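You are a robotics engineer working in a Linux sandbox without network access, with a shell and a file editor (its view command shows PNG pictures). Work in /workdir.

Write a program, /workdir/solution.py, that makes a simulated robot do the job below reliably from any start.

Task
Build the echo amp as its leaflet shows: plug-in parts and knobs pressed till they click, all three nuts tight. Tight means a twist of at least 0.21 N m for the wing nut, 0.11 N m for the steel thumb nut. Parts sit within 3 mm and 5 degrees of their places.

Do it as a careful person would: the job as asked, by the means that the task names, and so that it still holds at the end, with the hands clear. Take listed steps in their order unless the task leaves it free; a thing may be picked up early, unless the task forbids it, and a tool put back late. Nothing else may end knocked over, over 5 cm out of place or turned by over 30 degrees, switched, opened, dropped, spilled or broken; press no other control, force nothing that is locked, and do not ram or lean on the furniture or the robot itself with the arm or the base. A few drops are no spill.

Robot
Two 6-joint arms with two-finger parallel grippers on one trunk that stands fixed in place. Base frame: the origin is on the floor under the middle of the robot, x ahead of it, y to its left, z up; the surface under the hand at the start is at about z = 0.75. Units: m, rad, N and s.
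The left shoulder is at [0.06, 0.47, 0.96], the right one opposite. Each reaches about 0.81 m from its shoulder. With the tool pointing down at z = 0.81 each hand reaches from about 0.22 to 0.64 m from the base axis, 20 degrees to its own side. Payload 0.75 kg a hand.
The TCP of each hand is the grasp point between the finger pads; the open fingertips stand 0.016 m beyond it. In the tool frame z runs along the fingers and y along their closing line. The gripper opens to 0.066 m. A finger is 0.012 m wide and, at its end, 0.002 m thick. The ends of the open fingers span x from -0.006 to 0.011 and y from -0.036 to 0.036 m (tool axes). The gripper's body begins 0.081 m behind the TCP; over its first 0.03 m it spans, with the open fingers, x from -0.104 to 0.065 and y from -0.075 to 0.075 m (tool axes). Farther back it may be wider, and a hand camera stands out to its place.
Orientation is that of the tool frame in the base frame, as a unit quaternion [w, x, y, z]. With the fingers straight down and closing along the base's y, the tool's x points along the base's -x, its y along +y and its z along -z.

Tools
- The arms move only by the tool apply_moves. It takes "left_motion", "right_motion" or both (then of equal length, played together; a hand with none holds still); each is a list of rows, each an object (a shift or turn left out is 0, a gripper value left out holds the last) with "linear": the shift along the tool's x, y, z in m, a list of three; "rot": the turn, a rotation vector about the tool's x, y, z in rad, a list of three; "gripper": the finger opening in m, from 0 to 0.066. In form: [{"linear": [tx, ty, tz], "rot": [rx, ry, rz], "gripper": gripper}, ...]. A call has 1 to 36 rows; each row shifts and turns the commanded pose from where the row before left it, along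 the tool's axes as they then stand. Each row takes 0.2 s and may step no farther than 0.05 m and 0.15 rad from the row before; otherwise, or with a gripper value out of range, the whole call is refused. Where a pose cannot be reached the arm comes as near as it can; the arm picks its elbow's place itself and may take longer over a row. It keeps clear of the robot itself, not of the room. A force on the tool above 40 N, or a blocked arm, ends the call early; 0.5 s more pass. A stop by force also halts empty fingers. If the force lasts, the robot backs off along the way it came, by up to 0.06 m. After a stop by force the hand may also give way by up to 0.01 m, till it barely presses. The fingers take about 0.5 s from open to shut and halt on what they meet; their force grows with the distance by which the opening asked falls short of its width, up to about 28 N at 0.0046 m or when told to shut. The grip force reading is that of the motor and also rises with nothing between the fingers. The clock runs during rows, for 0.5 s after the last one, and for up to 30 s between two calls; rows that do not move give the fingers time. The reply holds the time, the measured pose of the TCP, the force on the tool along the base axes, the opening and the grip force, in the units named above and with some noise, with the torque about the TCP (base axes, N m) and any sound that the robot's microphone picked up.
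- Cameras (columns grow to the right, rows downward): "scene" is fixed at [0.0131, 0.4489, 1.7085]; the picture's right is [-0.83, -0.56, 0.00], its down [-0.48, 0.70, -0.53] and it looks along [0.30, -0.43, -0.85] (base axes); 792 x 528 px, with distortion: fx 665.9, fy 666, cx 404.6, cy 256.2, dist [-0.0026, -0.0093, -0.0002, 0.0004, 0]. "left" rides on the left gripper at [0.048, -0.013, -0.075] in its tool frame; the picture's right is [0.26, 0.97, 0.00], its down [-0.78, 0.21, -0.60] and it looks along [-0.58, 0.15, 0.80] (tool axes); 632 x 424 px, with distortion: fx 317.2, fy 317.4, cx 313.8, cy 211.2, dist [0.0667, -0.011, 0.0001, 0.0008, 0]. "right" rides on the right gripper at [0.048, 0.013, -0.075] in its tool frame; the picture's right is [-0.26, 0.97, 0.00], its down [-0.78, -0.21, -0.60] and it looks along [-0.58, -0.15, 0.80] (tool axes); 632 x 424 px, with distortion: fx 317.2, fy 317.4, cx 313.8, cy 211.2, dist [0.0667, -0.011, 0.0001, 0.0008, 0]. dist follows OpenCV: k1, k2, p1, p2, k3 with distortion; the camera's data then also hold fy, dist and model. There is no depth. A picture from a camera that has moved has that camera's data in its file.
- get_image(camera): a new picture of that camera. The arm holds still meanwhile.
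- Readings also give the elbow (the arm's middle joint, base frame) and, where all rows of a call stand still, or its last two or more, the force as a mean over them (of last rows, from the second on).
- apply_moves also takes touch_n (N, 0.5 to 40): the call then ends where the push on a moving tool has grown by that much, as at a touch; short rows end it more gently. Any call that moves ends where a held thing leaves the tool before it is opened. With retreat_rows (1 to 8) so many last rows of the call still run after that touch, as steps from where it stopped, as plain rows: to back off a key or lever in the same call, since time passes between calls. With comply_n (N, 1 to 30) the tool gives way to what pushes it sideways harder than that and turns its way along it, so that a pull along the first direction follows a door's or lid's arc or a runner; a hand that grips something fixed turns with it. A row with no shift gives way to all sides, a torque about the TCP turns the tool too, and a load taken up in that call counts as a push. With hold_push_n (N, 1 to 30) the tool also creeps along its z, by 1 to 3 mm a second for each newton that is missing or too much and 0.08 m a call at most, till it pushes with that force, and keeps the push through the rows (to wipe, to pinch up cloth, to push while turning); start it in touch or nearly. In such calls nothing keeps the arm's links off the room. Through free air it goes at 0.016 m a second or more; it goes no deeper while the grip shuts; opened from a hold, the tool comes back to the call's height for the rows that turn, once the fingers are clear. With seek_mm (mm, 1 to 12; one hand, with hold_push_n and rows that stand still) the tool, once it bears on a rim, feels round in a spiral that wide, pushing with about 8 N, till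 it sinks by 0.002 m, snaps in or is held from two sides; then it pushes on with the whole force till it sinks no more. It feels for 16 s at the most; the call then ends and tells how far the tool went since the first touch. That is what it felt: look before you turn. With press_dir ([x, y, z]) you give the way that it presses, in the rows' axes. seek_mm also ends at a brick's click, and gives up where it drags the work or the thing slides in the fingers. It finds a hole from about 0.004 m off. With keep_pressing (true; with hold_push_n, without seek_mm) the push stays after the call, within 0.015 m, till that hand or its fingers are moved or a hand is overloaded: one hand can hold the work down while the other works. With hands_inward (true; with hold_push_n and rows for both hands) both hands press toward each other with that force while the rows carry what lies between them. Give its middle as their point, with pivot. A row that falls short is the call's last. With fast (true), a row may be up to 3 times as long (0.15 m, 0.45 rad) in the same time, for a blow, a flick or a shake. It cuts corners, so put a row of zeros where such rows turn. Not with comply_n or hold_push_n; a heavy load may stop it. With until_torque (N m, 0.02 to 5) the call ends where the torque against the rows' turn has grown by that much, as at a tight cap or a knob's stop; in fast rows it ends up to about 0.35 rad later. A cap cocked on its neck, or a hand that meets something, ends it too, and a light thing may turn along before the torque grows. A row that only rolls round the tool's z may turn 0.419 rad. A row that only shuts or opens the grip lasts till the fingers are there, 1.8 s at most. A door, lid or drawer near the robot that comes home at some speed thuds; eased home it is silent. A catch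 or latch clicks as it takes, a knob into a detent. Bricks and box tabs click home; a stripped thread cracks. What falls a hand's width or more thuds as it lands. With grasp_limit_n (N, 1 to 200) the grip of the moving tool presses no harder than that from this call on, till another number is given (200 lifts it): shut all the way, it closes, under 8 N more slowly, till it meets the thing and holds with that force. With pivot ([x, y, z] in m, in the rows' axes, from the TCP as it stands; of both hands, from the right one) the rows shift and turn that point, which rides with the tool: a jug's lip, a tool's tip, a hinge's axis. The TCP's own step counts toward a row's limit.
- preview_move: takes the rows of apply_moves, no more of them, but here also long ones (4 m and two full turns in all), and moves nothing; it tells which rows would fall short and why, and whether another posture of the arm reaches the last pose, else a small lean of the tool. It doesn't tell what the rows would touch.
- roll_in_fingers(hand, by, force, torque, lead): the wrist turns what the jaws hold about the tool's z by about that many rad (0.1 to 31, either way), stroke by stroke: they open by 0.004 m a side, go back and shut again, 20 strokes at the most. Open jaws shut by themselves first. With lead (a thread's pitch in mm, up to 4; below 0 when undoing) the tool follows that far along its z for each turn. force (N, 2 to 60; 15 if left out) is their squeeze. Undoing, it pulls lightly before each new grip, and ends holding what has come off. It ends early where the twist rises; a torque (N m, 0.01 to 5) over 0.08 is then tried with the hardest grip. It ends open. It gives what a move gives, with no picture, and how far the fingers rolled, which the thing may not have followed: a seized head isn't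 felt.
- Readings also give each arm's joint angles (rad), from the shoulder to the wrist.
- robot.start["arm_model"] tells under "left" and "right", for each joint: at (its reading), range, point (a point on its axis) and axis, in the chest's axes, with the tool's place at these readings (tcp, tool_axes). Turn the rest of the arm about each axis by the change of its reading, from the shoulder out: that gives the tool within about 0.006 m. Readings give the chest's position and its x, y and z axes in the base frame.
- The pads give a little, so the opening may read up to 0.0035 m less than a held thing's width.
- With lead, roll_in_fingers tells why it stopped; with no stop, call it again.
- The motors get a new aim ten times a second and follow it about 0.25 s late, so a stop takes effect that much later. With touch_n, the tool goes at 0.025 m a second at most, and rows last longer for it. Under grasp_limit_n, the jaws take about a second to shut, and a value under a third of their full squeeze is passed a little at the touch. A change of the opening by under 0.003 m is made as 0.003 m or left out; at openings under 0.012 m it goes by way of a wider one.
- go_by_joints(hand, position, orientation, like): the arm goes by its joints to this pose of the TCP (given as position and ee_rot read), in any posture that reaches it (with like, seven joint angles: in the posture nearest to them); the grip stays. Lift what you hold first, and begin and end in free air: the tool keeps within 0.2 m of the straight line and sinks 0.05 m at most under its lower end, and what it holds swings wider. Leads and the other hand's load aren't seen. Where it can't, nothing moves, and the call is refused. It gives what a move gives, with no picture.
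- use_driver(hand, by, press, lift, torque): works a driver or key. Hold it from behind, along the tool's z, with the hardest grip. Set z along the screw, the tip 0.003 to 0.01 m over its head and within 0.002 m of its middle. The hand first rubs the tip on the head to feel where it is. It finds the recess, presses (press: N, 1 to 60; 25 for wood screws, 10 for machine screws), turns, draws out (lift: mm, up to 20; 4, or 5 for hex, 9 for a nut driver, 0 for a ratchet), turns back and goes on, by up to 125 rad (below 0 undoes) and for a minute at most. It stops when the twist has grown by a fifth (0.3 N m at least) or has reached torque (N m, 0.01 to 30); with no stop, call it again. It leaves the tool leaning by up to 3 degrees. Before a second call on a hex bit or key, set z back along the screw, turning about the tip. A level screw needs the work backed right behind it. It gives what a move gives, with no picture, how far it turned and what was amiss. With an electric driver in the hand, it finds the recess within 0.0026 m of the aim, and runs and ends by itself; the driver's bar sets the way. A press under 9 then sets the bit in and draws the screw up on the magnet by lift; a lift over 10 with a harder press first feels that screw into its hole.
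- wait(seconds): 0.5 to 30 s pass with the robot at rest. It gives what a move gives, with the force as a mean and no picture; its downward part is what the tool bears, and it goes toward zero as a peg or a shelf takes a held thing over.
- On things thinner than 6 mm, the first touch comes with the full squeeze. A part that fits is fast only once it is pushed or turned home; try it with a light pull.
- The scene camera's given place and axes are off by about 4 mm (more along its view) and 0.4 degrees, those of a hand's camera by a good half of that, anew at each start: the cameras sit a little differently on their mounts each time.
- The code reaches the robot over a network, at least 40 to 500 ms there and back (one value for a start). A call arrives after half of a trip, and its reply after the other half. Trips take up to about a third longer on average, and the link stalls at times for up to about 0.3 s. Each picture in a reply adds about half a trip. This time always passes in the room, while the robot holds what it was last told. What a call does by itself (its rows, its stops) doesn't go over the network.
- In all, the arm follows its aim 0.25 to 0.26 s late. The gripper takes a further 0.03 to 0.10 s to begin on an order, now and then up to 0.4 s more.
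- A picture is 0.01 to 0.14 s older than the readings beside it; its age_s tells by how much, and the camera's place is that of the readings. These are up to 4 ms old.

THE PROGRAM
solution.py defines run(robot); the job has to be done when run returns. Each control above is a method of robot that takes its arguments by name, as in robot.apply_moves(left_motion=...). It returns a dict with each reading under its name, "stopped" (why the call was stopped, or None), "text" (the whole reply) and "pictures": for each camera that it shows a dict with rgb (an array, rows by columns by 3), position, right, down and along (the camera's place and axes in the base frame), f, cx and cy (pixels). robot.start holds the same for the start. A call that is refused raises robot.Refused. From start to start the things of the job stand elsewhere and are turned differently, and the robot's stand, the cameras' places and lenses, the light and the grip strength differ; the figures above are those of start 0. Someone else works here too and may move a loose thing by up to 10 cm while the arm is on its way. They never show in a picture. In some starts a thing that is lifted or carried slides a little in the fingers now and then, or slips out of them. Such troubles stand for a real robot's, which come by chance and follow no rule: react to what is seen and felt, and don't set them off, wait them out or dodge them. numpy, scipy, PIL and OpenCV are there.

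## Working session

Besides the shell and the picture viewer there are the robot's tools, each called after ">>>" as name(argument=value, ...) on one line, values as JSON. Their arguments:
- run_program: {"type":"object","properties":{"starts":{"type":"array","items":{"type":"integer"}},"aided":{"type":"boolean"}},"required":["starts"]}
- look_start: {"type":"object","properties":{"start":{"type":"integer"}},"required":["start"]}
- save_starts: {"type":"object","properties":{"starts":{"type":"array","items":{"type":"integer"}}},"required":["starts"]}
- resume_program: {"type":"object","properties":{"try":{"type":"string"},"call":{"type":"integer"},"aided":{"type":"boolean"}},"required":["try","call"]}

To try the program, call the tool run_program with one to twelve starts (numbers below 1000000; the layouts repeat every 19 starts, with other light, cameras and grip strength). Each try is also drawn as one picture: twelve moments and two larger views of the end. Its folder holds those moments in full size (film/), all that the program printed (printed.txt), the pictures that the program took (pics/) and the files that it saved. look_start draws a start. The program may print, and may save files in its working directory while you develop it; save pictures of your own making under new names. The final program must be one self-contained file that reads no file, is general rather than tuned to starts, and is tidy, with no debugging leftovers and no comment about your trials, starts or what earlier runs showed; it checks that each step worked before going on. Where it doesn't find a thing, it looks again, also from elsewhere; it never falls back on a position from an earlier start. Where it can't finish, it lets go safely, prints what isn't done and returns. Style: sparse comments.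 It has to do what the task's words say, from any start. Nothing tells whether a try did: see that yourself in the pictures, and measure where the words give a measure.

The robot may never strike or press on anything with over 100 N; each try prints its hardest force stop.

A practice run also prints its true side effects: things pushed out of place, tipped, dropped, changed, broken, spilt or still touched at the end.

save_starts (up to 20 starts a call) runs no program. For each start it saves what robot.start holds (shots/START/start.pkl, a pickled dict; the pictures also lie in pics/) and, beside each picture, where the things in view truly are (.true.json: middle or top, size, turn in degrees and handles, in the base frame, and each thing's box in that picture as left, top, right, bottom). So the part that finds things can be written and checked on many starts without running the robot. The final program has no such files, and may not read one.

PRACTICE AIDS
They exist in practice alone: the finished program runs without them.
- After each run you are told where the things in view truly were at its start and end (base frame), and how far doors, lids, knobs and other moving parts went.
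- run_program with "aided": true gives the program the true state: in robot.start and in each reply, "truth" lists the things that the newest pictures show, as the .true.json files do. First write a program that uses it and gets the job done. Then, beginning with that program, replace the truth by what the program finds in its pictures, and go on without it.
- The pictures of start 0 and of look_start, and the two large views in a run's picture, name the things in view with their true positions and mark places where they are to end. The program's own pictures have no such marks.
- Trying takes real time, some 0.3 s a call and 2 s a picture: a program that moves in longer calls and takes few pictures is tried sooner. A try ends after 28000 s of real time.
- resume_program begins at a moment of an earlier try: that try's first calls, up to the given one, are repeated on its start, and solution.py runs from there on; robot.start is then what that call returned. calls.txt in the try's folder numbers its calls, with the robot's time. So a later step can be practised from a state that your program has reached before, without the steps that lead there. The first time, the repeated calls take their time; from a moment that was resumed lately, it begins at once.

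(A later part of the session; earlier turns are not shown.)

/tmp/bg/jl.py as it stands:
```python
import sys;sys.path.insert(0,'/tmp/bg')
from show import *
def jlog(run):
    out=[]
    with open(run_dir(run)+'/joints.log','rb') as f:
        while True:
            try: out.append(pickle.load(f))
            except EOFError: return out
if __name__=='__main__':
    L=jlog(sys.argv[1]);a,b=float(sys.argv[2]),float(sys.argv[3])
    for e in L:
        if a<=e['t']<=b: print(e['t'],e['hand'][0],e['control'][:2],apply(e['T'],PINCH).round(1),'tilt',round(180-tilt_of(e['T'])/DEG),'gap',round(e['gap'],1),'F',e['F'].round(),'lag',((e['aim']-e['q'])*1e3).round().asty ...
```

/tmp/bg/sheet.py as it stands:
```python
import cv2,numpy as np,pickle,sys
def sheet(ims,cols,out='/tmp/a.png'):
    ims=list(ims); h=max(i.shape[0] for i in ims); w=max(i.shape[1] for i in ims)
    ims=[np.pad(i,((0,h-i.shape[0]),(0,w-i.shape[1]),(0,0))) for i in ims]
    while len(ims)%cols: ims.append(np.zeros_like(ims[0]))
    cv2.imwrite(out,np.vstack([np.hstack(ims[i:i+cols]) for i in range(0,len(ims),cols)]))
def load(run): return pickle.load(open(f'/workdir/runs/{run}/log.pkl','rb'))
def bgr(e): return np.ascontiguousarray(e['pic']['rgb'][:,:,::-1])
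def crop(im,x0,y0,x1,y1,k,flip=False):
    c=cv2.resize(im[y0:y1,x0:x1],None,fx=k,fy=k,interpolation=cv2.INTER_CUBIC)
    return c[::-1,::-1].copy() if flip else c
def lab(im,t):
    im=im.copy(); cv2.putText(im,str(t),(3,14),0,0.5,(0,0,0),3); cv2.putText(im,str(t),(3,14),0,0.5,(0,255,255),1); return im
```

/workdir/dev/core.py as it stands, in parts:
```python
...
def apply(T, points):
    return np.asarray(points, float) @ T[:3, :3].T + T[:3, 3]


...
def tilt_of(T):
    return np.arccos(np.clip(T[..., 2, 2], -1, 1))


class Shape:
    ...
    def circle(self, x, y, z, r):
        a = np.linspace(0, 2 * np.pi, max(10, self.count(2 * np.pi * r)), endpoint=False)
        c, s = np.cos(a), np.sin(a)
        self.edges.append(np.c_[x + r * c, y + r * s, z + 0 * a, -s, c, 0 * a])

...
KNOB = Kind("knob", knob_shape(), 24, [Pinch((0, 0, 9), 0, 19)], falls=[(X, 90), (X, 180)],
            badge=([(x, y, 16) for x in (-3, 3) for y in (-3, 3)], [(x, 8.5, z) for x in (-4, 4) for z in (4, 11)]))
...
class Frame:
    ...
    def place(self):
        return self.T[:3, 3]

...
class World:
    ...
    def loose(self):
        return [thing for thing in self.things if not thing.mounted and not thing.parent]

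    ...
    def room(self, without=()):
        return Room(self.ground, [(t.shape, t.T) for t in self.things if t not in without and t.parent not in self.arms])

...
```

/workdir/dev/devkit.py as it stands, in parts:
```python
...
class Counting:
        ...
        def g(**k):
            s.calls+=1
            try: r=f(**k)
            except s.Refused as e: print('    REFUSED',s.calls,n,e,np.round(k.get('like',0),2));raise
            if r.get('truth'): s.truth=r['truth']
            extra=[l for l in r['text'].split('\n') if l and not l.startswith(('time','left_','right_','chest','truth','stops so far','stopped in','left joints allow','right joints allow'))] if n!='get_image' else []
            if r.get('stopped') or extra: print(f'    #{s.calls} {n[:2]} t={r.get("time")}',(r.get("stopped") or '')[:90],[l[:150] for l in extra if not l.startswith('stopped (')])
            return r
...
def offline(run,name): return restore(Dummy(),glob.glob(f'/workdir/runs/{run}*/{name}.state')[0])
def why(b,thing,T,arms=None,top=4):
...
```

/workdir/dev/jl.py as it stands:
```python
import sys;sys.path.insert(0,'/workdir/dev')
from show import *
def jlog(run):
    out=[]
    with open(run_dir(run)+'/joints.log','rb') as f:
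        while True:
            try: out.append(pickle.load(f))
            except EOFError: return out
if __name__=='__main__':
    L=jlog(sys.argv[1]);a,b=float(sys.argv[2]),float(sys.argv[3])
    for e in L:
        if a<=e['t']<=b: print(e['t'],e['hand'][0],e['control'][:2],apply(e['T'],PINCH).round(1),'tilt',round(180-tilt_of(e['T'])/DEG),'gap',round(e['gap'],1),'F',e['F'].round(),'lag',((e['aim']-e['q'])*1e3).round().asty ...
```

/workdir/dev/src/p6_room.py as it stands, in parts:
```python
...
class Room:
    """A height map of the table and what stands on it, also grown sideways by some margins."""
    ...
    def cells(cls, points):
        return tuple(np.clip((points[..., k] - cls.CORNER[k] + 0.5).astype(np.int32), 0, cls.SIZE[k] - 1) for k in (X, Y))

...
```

View /tmp/a.png

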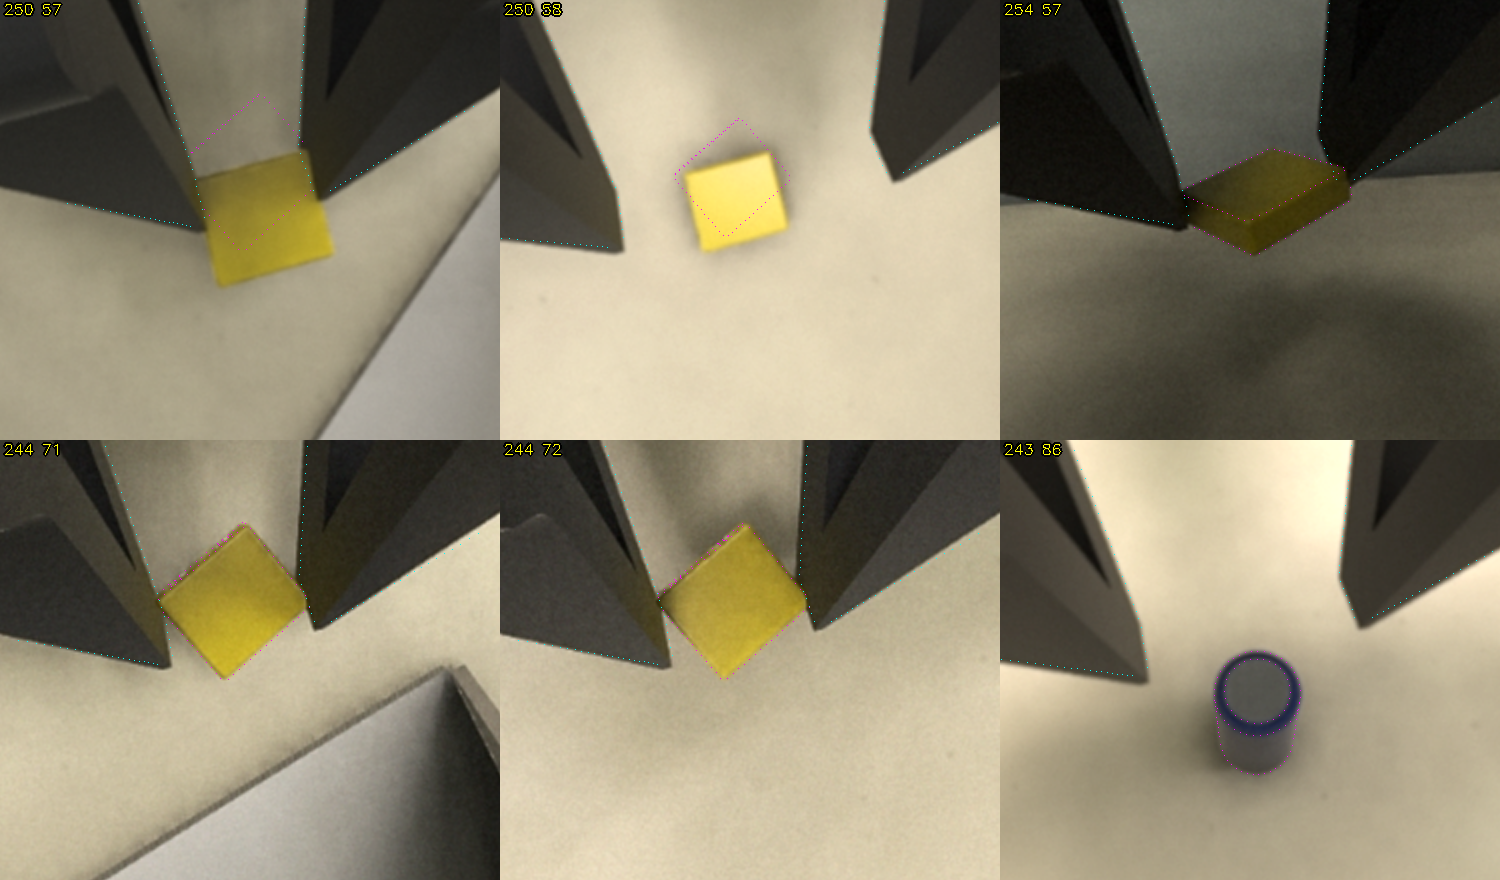

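```bash
cd /workdir/dev; python3 - <<'EOF'
from jl import *
for e in jlog('067_start246'):
    if 1000<=e['t']<=1024: print(e['t'],e['hand'][0],e['control'][:2],apply(e['T'],PINCH).round(1),'tilt',round(180-tilt_of(e['T'])/DEG),'F',e['F'].round(),'q',e['q'].round(2),'lag',((e['aim']-e['q'])*1e3).round().astype(int))
EOF
sed -n 60,143p src/p6_room.py; python3 show.py 067_start246 f 74 75 76
```

```text
1000.3 r go [ 528.1 -229.7  761.5] tilt 8 F [0. 0. 4.] q [ 0.47  0.96  1.01 -0.04  1.37  0.12] lag [-2 -7 -3  5 -2 -2]
1001.1 r go [ 527.5 -228.3  773.5] tilt 8 F [ 8.  3. -6.] q [ 0.49  0.94  1.01 -0.08  1.39  0.17] lag [  2 -35 -10  -8  10   9]
1002.0 r go [ 527.7 -230.   762.2] tilt 8 F [-3. -1.  2.] q [ 0.47  0.96  1.01 -0.04  1.37  0.12] lag [-2 -6 -4  5 -3  0]
1002.9 r ap [ 527.3 -230.   760.7] tilt 8 F [7. 4. 5.] q [ 0.46  0.96  1.01 -0.03  1.36  0.11] lag [ 0 -7 -7  0  0  3]
1003.8 r go [ 525.4 -230.6  778. ] tilt 8 F [ 1.  1. -6.] q [ 0.46  0.93  1.01 -0.03  1.41  0.12] lag [  0 -41  -8  -1  -1   1]
1011.9 r ap [364.2  26.4 816.2] tilt 7 F [-12. -18.   0.] q [0.97 1.11 0.52 0.07 1.63 1.16] lag [ -1   4 -35  -4  16   9]
1014.9 r ap [367.9  30.7 804. ] tilt 7 F [3. 5. 1.] q [0.97 1.23 0.31 0.07 1.72 1.18] lag [  -1   44 -130    0   61    6]
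1016.1 r go [367.5  30.8 801.8] tilt 5 F [-0. -1. -2.] q [0.98 1.23 0.33 0.03 1.71 1.23] lag [   3   35 -133   -8   62    6]
1017.0 r go [369.1  29.9 785.6] tilt 7 F [-2. -3.  4.] q [0.96 1.22 0.39 0.08 1.65 1.17] lag [   0   89 -200    6   96    5]
1018.2 r go [366.7  32.1 797.4] tilt 5 F [ 8. 12. -4.] q [0.99 1.23 0.34 0.03 1.7  1.24] lag [   1   36 -146   -3   81    4]
1019.0 r go [368.5  30.8 784.5] tilt 8 F [-3. -6.  2.] q [0.96 1.23 0.39 0.09 1.65 1.17] lag [   0   88 -199    6  101   10]
1019.9 r go [364.9  30.9 793. ] tilt 6 F [ 2.  3. -5.] q [0.99 1.27 0.27 0.03 1.74 1.24] lag [  0  -1 -82  -4  43   6]
1020.8 r go [367.   35.2 790.7] tilt 7 F [ 7. 11.  7.] q [0.97 1.22 0.39 0.09 1.64 1.18] lag [  -5  104 -206    3  112    7]
1021.7 r go [366.4  29.4 793.6] tilt 6 F [ 7. 12. -5.] q [0.99 1.25 0.3  0.03 1.72 1.24] lag [   1   19 -117   -2   60    8]
1022.5 r go [368.1  33.7 789.1] tilt 7 F [3. 5. 7.] q [0.97 1.21 0.4  0.09 1.63 1.17] lag [  -4  108 -217    3  119   12]
1023.4 r go [364.8  26.7 790.7] tilt 6 F [ 6. 10. -3.] q [0.98 1.27 0.29 0.03 1.74 1.24] lag [   1    9 -107   -5   45    7]
        return np.concatenate([(batch[..., Z] - self.maps[margin][self.cells(batch)]).min(1) for batch in batches])

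    def clearance(self, poses, opening, margins):
        """For each tool pose, how far the hand could still sink."""
        least = self.above(poses, BODY_POINTS, margins[2]) - margins[2]
        for side in (-1, 1):
            fingers = shifted(poses, side * np.reshape(opening, (-1, 1)) / 2 * poses[:, :3, Y])
            for points, margin, spare in ((TIP_POINTS, margins[0], -1.5), (SHANK_POINTS, margins[1], margins[1])):
                least = np.minimum(least, self.above(fingers, points * (1, side, 1), margin) - spare)
        return least

    def free_radius(self, points):
        """How far these points are from the nearest thing or table edge."""
        return self.radii[self.cells(points)]

    def opening(self, T, grip):
        """The widest handy opening for a grip with the tool at T."""
        for slack, margins in ((9, EASY), (7, EASY), (5, EASY), (5, TIGHT), (4, TIGHT), (3, TIGHT)):
            opening = opening_for(grip.width, min(slack, grip.slack))
            if self.clearance(T[None], opening, margins)[0] >= 0:
                break
        return opening


def opening_for(width, slack):
    return np.minimum(66.0, width + 2 * slack)


def grasp_costs(room, arm, poses, widths, lean_cost, askew=False):
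    """How awkward each tool pose is for this arm; infinite where it is out of reach or room."""
    shape, poses = poses.shape[:-2], poses.reshape(-1, 4, 4)
    widths, lean = np.broadcast_to(widths, shape).ravel(), np.pi - tilt_of(poses)
    cost = np.full(len(poses), np.inf)
    cant = np.maximum(np.abs(poses[:, Z, Y]) - 0.15, 0)
    left = np.nonzero((lean < 56 * DEG) & (cant <= 0.45 * askew))[0]
    left = left[(poses[left, X, :3] @ BODY_CORNERS.T).min(1) + poses[left, X, 3] > TRUNK_X + 25]
    spare = np.minimum(arm.spare_reach(poses[left]), arm.spare_reach(raised(poses[left], 40)) + 2)
    left, spare = left[spare > 14], spare[spare > 14]
    cost[left] = lean_cost * (lean[left] / (16 * DEG)) ** 2 + 2 * np.maximum(1 - spare / 50, 0) ** 2 + 20 * cant[left]
    for slack, margins, fine in ((7, EASY, 1.0), (4, EASY, 2.0), (3, TIGHT, np.inf)):
        if len(left):
            left = left[room.clearance(poses[left], opening_for(widths[left], slack), margins) < 0]
            cost[left] += fine
    return cost.reshape(shape)


def hoisted(arm, T, height, drawn_in, least_x):
    """T lifted to a height and drawn toward the shoulder as far as the reach asks, or farther, but kept off the trunk."""
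    T = raised(T, max(height - T[Z, 3], 0))
    wrist = apply(T, (0, 0, -HAND_LENGTH)) - arm.shoulder
    most = np.sqrt(max((STRETCH - 22) ** 2 - wrist[Z] ** 2, 1)) - drawn_in
    T = shifted(T, -np.r_[unit(wrist[:2]), 0] * max(norm(wrist[:2]) - most, 0))
    return shifted(T, (max(least_x - T[X, 3], 0), 0, 0))


def route(room, arm, goal, opening, cargo):
    """Joint angles that lead to the goal over everything; cargo holds points of what the hand carries."""
    start, best = arm.T, (-np.inf, None)
    ways = itertools.product((825, 855, 890, 930, 980, 1040), (0, 60, 130, 200), (0, 60, 130, 200), (0, TRUNK_X + 150))
    for height, first_in, last_in, least_x in sorted(ways, key=lambda way: way[0] + sum(way[1:]) / 4):
        A, B = hoisted(arm, start, height, first_in, least_x), hoisted(arm, goal, height, last_in, least_x)
        if min(arm.spare_reach(A), arm.spare_reach(B)) < -10:
            continue
        a, b = arm.joints(A), arm.joints(B)
        path = arm.line(start, A) + list(np.linspace(a, b, int(np.abs(b - a).max() / 0.04) + 2)) + arm.line(B, goal)
        poses = shifted(chain(np.array(path) + arm.bend(a))[0], arm.shoulder)
        away = np.minimum(*(np.maximum(norm((poses - end)[:, :2, 3]), 100 * norm((poses - end)[:, :3, :3]).max(1))
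                            for end in (start, goal)))
        off_table = len(cargo) and poses[:, X, 3].min() < min(start[X, 3], goal[X, 3], TABLE_EDGE + 20) - 8
        spare = -5.0 if off_table else np.inf
        for chosen, margins, rise in ((away > 20, WIDE, 22), ((away > 6) & (away <= 20), EASY, 8)):
            if chosen.any() and spare > best[0]:
                spare = min(spare, room.clearance(poses[chosen], opening, margins).min() - rise)
                if len(cargo):
                    spare = min(spare, room.above(poses[chosen], cargo, margins[1]).min() - rise)
        if spare > best[0]:
            best = spare, arm.line(start, A, 40) + [a, b] + arm.line(B, goal, 40)
        if spare > 0:
            break
    if best[0] < -15:
        raise Failed("no free way for the arm")
    return best[1]
```

View /tmp/a.png

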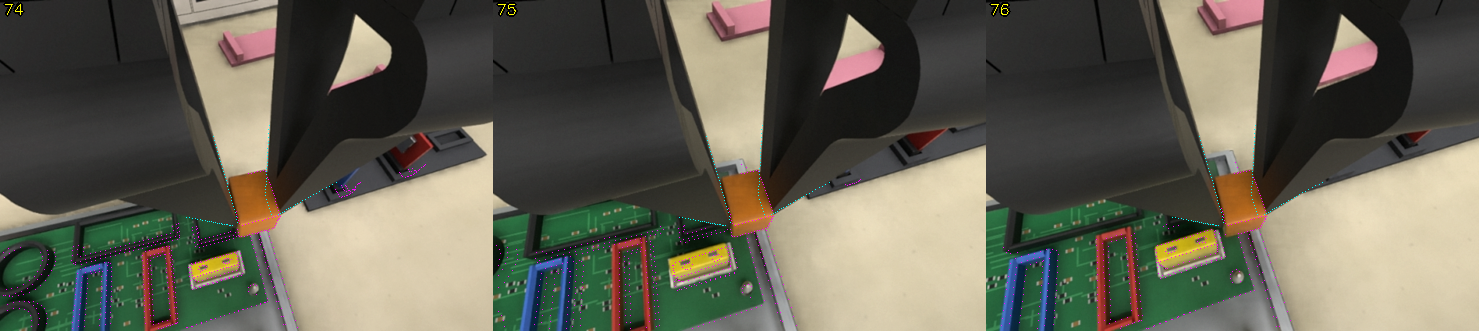

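```bash
cd /workdir/dev; grep -n "def why" -A22 devkit.py; grep -n "def offline" -A10 devkit.py; cat t48.py; sed -n "/===== 20 /,\$p" ../runs/067_start247/log.txt | cut -c1-160 | grep -v "^  v" | head; cat t41.py | head -20
```

```text
102:def why(b,thing,T,arms=None,top=4):
103-    k=thing.kind;room=b.room([thing]);rows=[]
104-    for arm in arms or b.arms:
105-        for g,(G,w) in enumerate(zip(k.tools,k.widths)):
106-            P=T@k.turns@G;c=grasp_costs(room,arm,P,w,1.);sp=np.minimum(arm.spare_reach(P),arm.spare_reach(raised(P,40))+2);o=opening_for(w,3)
107-            for i in range(len(P)):
108-                p=P[i:i+1]
109-                if sp[i]>-10 and tilt_of(p[0])>124*DEG and abs(p[0,2,1])<.15:
110-                    cl=[room.above(p,BODY_POINTS,7)[0]-7]+[room.above(p,np.r_[x+(0,o/2,0),(x+(0,o/2,0))*(1,-1,1)],m)[0] for x,m in((TIP_POINTS,1),(SHANK_POINTS,3))]
111-                    rows.append((min(min(cl),sp[i]-14),f'     {arm.name[0]} g{g} w{w} lean {180-tilt_of(p[0])/DEG:.0f} cost {c[i]:.1f} spare {sp[i]:.0f} body/tip/shank {np.round(cl)}'))
112-    for _,r in sorted(rows,reverse=True)[:top]: print(r)
113-def wall(b,x): Room.stamp(b.ground,np.array([(xx,y,1500) for xx in (x,950) for y in (-900,800)]))
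114-
115-_plan=Bench.plan
116-def keep(self,shots):
117-    pack=lambda p: dict(p,rgb=cv2.imencode('.png',p['rgb'])[1])
118-    start=dict(self.robot.start);start['pictures']={k:pack(p) for k,p in start['pictures'].items()}
119-    log=[dict(hand=a.name,reply={k:v for k,v in r.items() if k not in('pictures','text')},pic=pack(p),truth=[]) for a,r,p in shots]
120-    pickle.dump((start,log),open(f'tour{self.tours}.pkl','wb'))
121-Job.keep=keep
122-
123-import sys,traceback,builtins
124-OUT=sys.stdout;SUM=[];NS=[0]
101:def offline(run,name): return restore(Dummy(),glob.glob(f'/workdir/runs/{run}*/{name}.state')[0])
102-def why(b,thing,T,arms=None,top=4):
103-    k=thing.kind;room=b.room([thing]);rows=[]
104-    for arm in arms or b.arms:
105-        for g,(G,w) in enumerate(zip(k.tools,k.widths)):
106-            P=T@k.turns@G;c=grasp_costs(room,arm,P,w,1.);sp=np.minimum(arm.spare_reach(P),arm.spare_reach(raised(P,40))+2);o=opening_for(w,3)
107-            for i in range(len(P)):
108-                p=P[i:i+1]
109-                if sp[i]>-10 and tilt_of(p[0])>124*DEG and abs(p[0,2,1])<.15:
110-                    cl=[room.above(p,BODY_POINTS,7)[0]-7]+[room.above(p,np.r_[x+(0,o/2,0),(x+(0,o/2,0))*(1,-1,1)],m)[0] for x,m in((TIP_POINTS,1),(SHANK_POINTS,3))]
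111-                    rows.append((min(min(cl),sp[i]-14),f'     {arm.name[0]} g{g} w{w} lean {180-tilt_of(p[0])/DEG:.0f} cost {c[i]:.1f} spare {sp[i]:.0f} body/tip/shank {np.round(cl)}'))
# t48.py run state tour kind : offline take_stock after losing a kind
from devkit import *
def shots_of(b,run,tour):
    start,log=pickle.load(open(glob.glob(f'/workdir/runs/{run}/tour{tour}.pkl')[0],'rb'))
    return [(b.arms[e['hand']=='right'],dict(e['reply'],text=''),dict(e['pic'],rgb=cv2.imdecode(e['pic']['rgb'],1))) for e in log]
if __name__=='__main__':
    run,state,tour,kind=sys.argv[1:5];kind=KINDS[kind];b=offline(run,state)
    for a in b.arms: a.held=None
    for x in b.all_of(kind):
        if not x.mounted: b.forget(x)
    b.take_stock(shots_of(b,run,tour));print()
    for x in b.all_of(kind): print(x.middle.round(1),round(tilt_of(x.T)/DEG,1),x.askew)
===== 20 knob

FAIL Failed('no way to bring the knob to its place') lift:2181 < fetch:2202 < insert:2264 < fill:2464 < work:2496
SAVED f2 call 1691 t 2477.1
Setback: no way to bring the knob to its place.
SAVED s20_2 call 1758 t 2583.9
===== 20 knob
PLAN knob left grip 7 19 tilt 32 at [603. 213. 751.] stop (array([440., 200., 750.]), 0) 5.6
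PLAN knob left grip 0 19 tilt 0 at [441. 200. 750.] stop None 0.2
   enter 0 1 [ 0.48 13.57] [0.53 6.67] [0. 0. 0.] [ 1.4 -2.8  3.7]
from devkit import *
import sys
ims=[]
for run in sys.argv[1:]:
    b=offline(run,'s1_0')
    print(run,b.berth(b.chassis)[0],b.chassis.place.round())
    m=b.room().maps[0][100:650,300:1500];g=b.ground[100:650,300:1500]
    im=np.zeros(m.shape+(3,),np.uint8);im[...,1]=np.clip((m-750)*4+60*(m>750),0,255);im[...,2]=np.clip((g-750)*4+90*(g>750),0,255)
    ims.append(im[::-1,::-1])
cv2.imwrite('/tmp/a.png',np.vstack(ims))
```

```bash
cd /workdir/dev; cat > _t.py <<'EOF'
from devkit import *
ims=[]
for run,st in (('067_start247','f2'),('067_start247','s20_2'),('066_start228','f1')):
    try: b=offline(run,st)
    except Exception as e: print(run,e); continue
    k=[t for t in b.loose() if t.kind is KNOB and t.place[X]>590][0]
    print(run,st,k.place.round(),tilt_of(k.T)); why(b,k,k.T,top=2)
    i,j=Room.cells(k.place); g=b.room([k]).maps[0][i-110:i+110,j-130:j+130]
    im=np.zeros(g.shape+(3,),np.uint8);im[...,1]=np.clip((g-750)*2+60*(g>750),0,255);im[...,2]=255*((g>750)&(g<763)); cv2.circle(im,(130,110),9,(255,255,0),1)
    ims.append(cv2.resize(im[::-1,::-1],None,fx=2,fy=2))
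cv2.imwrite('/tmp/a.png',np.hstack(ims))
EOF
python3 _t.py; sed -n 1,60p src/p6_room.py
```

```text
067_start247 f2 [603. 213. 750.] 0.0017078417493205718
     l g9 w19 lean 40 cost inf spare 31 body/tip/shank [ 10. -10.  19.]
     l g9 w19 lean 40 cost inf spare 54 body/tip/shank [ 10. -10.  19.]
067_start247 s20_2 [603. 213. 751.] 0.002803794999862515
     l g5 w19 lean 24 cost 5.5 spare 33 body/tip/shank [50.  3. 27.]
     l g7 w19 lean 32 cost 7.2 spare 34 body/tip/shank [30.  2. 23.]
066_start228 f1 [604. 212. 750.] 0.0029316548766788546
     l g27 w19 lean 50 cost inf spare 24 body/tip/shank [ 5. -8. 17.]
     l g12 w19 lean 48 cost inf spare 26 body/tip/shank [ 8. -8. 18.]
# ---------------------------------------------------------------- room to move

def skin(near, far, pace):
    """Points on the sides of a frustum between two rectangles (z, x from, x to, y from, y to)."""
    points = []
    for z, x0, x1, y0, y1 in np.linspace(near, far, int(abs(far[0] - near[0]) / pace) + 2):
        points += [(x, y, z) for x in np.linspace(x0, x1, int((x1 - x0) / pace) + 2) for y in (y0, y1)]
        points += [(x, y, z) for y in np.linspace(y0, y1, int((y1 - y0) / pace) + 2)[1:-1] for x in (x0, x1)]
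    return np.array(points)


def block(x0, x1, y0, y1, z0, z1, pace=11):
    axes = [np.linspace(a, b, int((b - a) / pace) + 2) for a, b in ((x0, x1), (y0, y1))]
    return np.r_[[(x, y, z1) for x in axes[0] for y in axes[1]], skin((z0, x0, x1, y0, y1), (z1, x0, x1, y0, y1), 22)]


TIP_POINTS = skin((16, -3, 9, 0, 2.3), (-15, -13, 16, 0, 15.5), 3.5)
SHANK_POINTS = np.r_[skin(FINGER[1], FINGER[2], 7), skin(FINGER[2], FINGER[3], 12)]
BODY_POINTS = np.r_[block(-20, 32, -75, 75, -110, -78), block(40, 66, -27, 27, -95, -68),
                    block(-104, -60, -22, 22, -135, -88), block(-40, 40, -40, 40, -230, -110, 40)]
BODY_CORNERS = BODY_POINTS[ConvexHull(BODY_POINTS).vertices]
TRUNK_X = 150
TIGHT, EASY, WIDE = (1, 3, 7), (4, 8, 14), (14, 14, 22)


class Room:
    """A height map of the table and what stands on it, also grown sideways by some margins."""

    CORNER, SIZE = np.array([100, -900]), (850, 1700)

    def __init__(self, ground, bodies):
        self.maps = {0: ground.copy()}
        self.maps[0][:TRUNK_X - self.CORNER[X]] = 1100
        for shape, T in bodies:
            for hull in shape.hulls:
                self.stamp(self.maps[0], apply(T, hull))
        grown = self.maps[0]
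        for margin in range(1, max(WIDE) + 1):
            grown = cv2.dilate(grown, cv2.getStructuringElement(cv2.MORPH_CROSS if margin % 2 == 0 else cv2.MORPH_RECT, (3, 3)))
            if margin in TIGHT + EASY + WIDE:
                self.maps[margin] = grown
        self.radii = cv2.distanceTransform((self.maps[0] == TABLE_Z).astype(np.uint8), cv2.DIST_L2, 3)

    @classmethod
    def stamp(cls, heights, points):
        cells = np.clip((points[:, :2] - cls.CORNER).round().astype(np.int32), 0, np.array(cls.SIZE) - 1)
        low, high = cells.min(0), cells.max(0) + 1
        mask = np.zeros(high - low, np.uint8)
        cv2.fillConvexPoly(mask, cv2.convexHull(np.ascontiguousarray((cells - low)[:, ::-1])), 1)
        patch = heights[low[0]:high[0], low[1]:high[1]]
        np.maximum(patch, mask * np.float32(points[:, Z].max()), out=patch)

    @classmethod
    def cells(cls, points):
        return tuple(np.clip((points[..., k] - cls.CORNER[k] + 0.5).astype(np.int32), 0, cls.SIZE[k] - 1) for k in (X, Y))

    def above(self, poses, points, margin):
        """For each pose, how far the lowest of its points stays above the map."""
        batches = (placed(np.float32(poses[k:k + 200]), np.float32(points)) for k in range(0, len(poses), 200))
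        return np.concatenate([(batch[..., Z] - self.maps[margin][self.cells(batch)]).min(1) for batch in batches])
```

View /tmp/a.png

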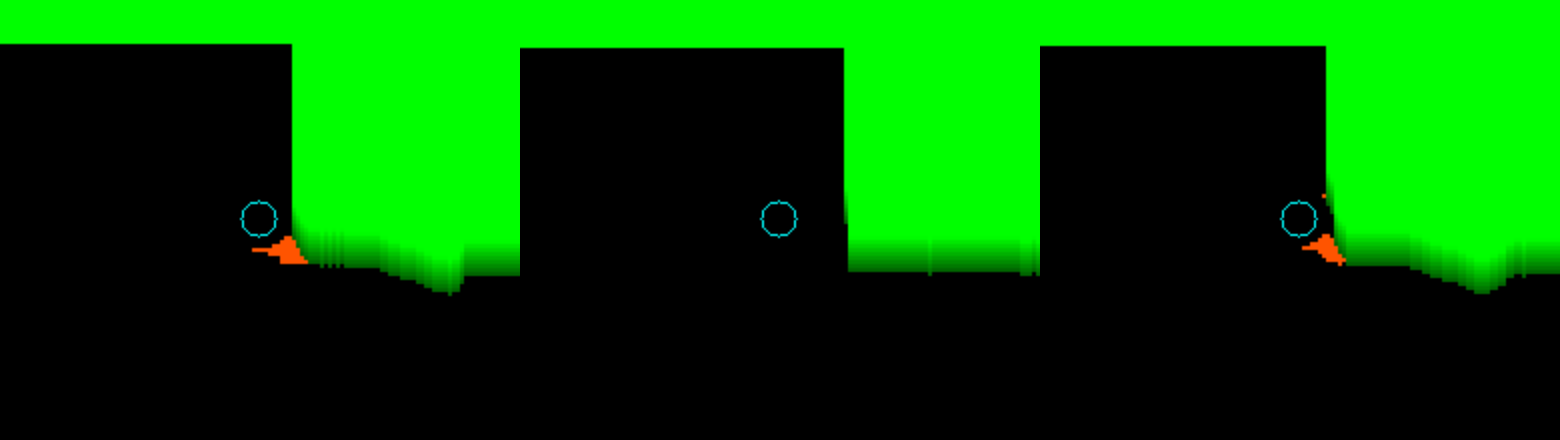

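```bash
cd /workdir/dev; grep -n "def hood_shape" -A22 src/p2_parts.py; grep -n "def chassis_shape" -A22 src/p2_parts.py;  grep -n "def knob_shape" -A9 src/p2_parts.py; grep -n "def spread" -A4 src/p1_geom.py; grep -n "def nudged" -A6 src/p1_geom.py; sed -n 1,64p devkit.py
```

```text
77:def hood_shape():
78-    s = Shape(2.0)
79-    s.box(0, 0, 205, 137.2, 0, 54, NAVY)
80-    s.step = 1.5
81-    for x, y in SHAFTS:
82-        s.spot(x, y, 4.7, 54, (12, 12, 14, 1))
83-    for x, y in STUDS:
84-        s.spot(x, y, 3.55, 54, (12, 12, 14, 1))
85-    for i in (-1, 1):
86-        s.drum(42 * i, 6, 4.6, 54, 76, STEEL, rims=(0,))
87-    s.box(0, 6, 84, 9.2, 79.5, 88.5, STEEL, False)
88-    return s.done()
89-
90-
91-def ring_shape():
92-    s = Shape(2.0)
93-    s.drum(0, 0, 28, 7, 18, YELLOW)
94-    s.drum(0, 0, 27.9, 7.1, 21, COPPER, rims=(), sides=False)
95-    s.drum(0, 0, 27.1, 2.6, 24.2, COPPER, rims=(1,), sides=False)
96-    s.drum(0, 0, 21, 0, 26, COPPER, rims=(), sides=False)
97-    return s.done()
98-
99-
32:def chassis_shape():
33-    s = Shape(3.0)
34-    s.box(0, 0, 207, 138.6, 6.6, 7, PLATE)
35-    s.frame(0, 0, 200, 132, 2.4, 7, 13.1, PLATE)
36-    s.step = 1.5
37-    for i, j in itertools.product((-1, 0, 1), (-1, 1)):
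38-        s.drum(34 + 53 * i, 30 + 22 * j, 4, 7, 17.1, WHITE)
39-    for i in (-1, 1):
40-        s.drum(34 + 53 * i, 8, 1.85, 17.1, 21.5, WHITE, rims=())
41-        s.drum(71 * i, -40, 1.85, 30, 34, WHITE, rims=())
42-    for i in (-1, 0, 1):
43-        s.box(71 * i, -46, 7.9, 23.9, 7, 30, WHITE)
44-    for x, y in STUDS:
45-        s.drum(x, y, 3.8, 7, 59.6, BRASS)
46-        s.drum(x, y, 2.45, 59.6, 72, STEEL, rims=())
47-    s.drum(*POST, 8.05, 7, 25, BLACK, rims=(0,))
48-    s.drum(*POST, 4.5, 25, 31, BLACK, rims=(), sides=False)
49-    s.drum(*POST, 2.85, 31, 53, STEEL, rims=())
50-    return s.done()
51-
52-
53-def main_shape():
54-    s = Shape(2.0)
124:def knob_shape():
125-    s = Shape(1.2)
126-    s.drum(0, 0, 9.5, 0, 14.8, BLACK)
127-    s.drum(0, 0, 8.6, 14.8, 16, BLACK, rims=(), sides=False)
128-    s.spot(0, 0, 7.55, 16, SILVER)
129-    return s.done()
130-
131-
132-def cap_shape():
133-    s = Shape(1.2)
118:def spread(shift, angle):
119-    """Covariance of a twist from deviations in mm and degrees."""
120-    return np.diag(np.r_[np.ones(3) * shift, np.ones(3) * angle * DEG] ** 2)
121-
122-
102:def nudged(T, twist):
103-    """T shifted by twist[:3] and turned about its own origin by twist[3:], both in outer axes."""
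104-    return pose(T[:3, 3] + twist[:3], turn(twist[3:]) @ T[:3, :3])
105-
106-
107-def twist_between(A, B):
108-    return np.r_[B[:3, 3] - A[:3, 3], turn_vector(B[:3, :3] @ A[:3, :3].T)]
import pickle,os,json,time,glob,io
import core
from core import *
np.set_printoptions(legacy="1.25",precision=2,suppress=True,linewidth=170)
KINDS={k.name:k for k in vars(core).values() if isinstance(k,Kind)}
ALIAS={'amplifier chassis':'chassis','amplifier hood':'hood','steel thumb nut':'thumb nut','flat fuse':'fuse','blue player module':'blue module','red radio module':'red module'}
def kind_of(n):
    n=ALIAS.get(n,n)
    return KINDS.get(n) or (KNOB if 'knob' in n else None)
def truth_pose(t):
    k=kind_of(t['name']);R=about(Z,t['yaw']*DEG)
    if t['tilt']>45: R=R@about(X,np.pi/2)
    return pose(np.array(t['centre'])*1000-R@k.shape.middle,R)
def from_truth(b,truth):
    for t in truth:
        k=kind_of(t['name'])
        if k is None: print('unknown',t['name']);continue
        T=truth_pose(t)
        if abs(T[2,3]-750)<2.5 and t['tilt']<45 or k is CHASSIS: T[2,3]=750
        b.add(k,T,np.diag(np.r_[1,1,2 if k is CHASSIS else .3,.3*DEG,.3*DEG,1*DEG]**2))
NV=[0]
def snap(b,view,arm,tag=''):
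    os.makedirs('views',exist_ok=True)
    pickle.dump(dict(tag=tag,hand=arm.name,pic=view.picture,camera=view.camera,tool=arm.T,gap=arm.gap,time=arm.reply['time'],
        things=[(t.name,t.T,getattr(t.parent,'name',None)) for t in b.things],truth=b.robot.truth),open(f'views/{NV[0]:03d}.pkl','wb'));NV[0]+=1
_vi=View.__init__
def vi(self,picture,*a,**k): _vi(self,picture,*a,**k);self.picture=picture
View.__init__=vi
_measure=World.measure;TXT=[]
def measure(self,view,arm,t,*a,**k):
    before=inverse(arm.camera.T)@t.T;t.fit=None
    ok=_measure(self,view,arm,t,*a,**k)
    d=twist_between(arm.camera.T@before,t.T)
    if t.fit and t.fit.count: TXT.append(f"|{t.name[:5]}{'' if ok else ' NO'} {t.fit.share:.2f}/{t.fit.count} {norm(d[:3]):.1f} {norm(d[3:])/DEG:.1f}")
    return ok
World.measure=measure
_view=World.view
def view(self,*a,**k): World.last=v=_view(self,*a,**k);return v
World.view=view
_look=World.look
def look(self,arm,*a,**k):
    TXT.clear();ok=_look(self,arm,*a,**k)
    print(f'  v{NV[0]} {arm.name[0]}'+''.join(TXT));snap(self,World.last,arm)
    return ok
World.look=look
_bear=World.bearings
def bearings(self,view,arm,*a):
    import sys
    if sys._getframe(1).f_code.co_name!='lift': return _bear(self,view,arm,*a)
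    TXT.clear();ok=_bear(self,view,arm);print(f'  v{NV[0]} {arm.name[0]}'+''.join(TXT));snap(self,view,arm);return ok
World.bearings=bearings
def note(self,view,arm,txt): print(f'  v{NV[0]} {arm.name[0]}',txt);snap(self,view,arm)
World.note=note
class P(pickle.Pickler):
    def persistent_id(s,o):
        if o is s.robot: return 'robot'
        if isinstance(o,Kind): return 'K'+o.name
        if isinstance(o,Shape):
            for k in KINDS.values():
                if k.shape is o: return 'S'+k.name
class U(pickle.Unpickler):
    def persistent_load(s,p): return s.robot if p=='robot' else KINDS[p[1:]] if p[0]=='K' else KINDS[p[1:]].shape
def save(b,name):
    for t in b.things: t.fit=None
```

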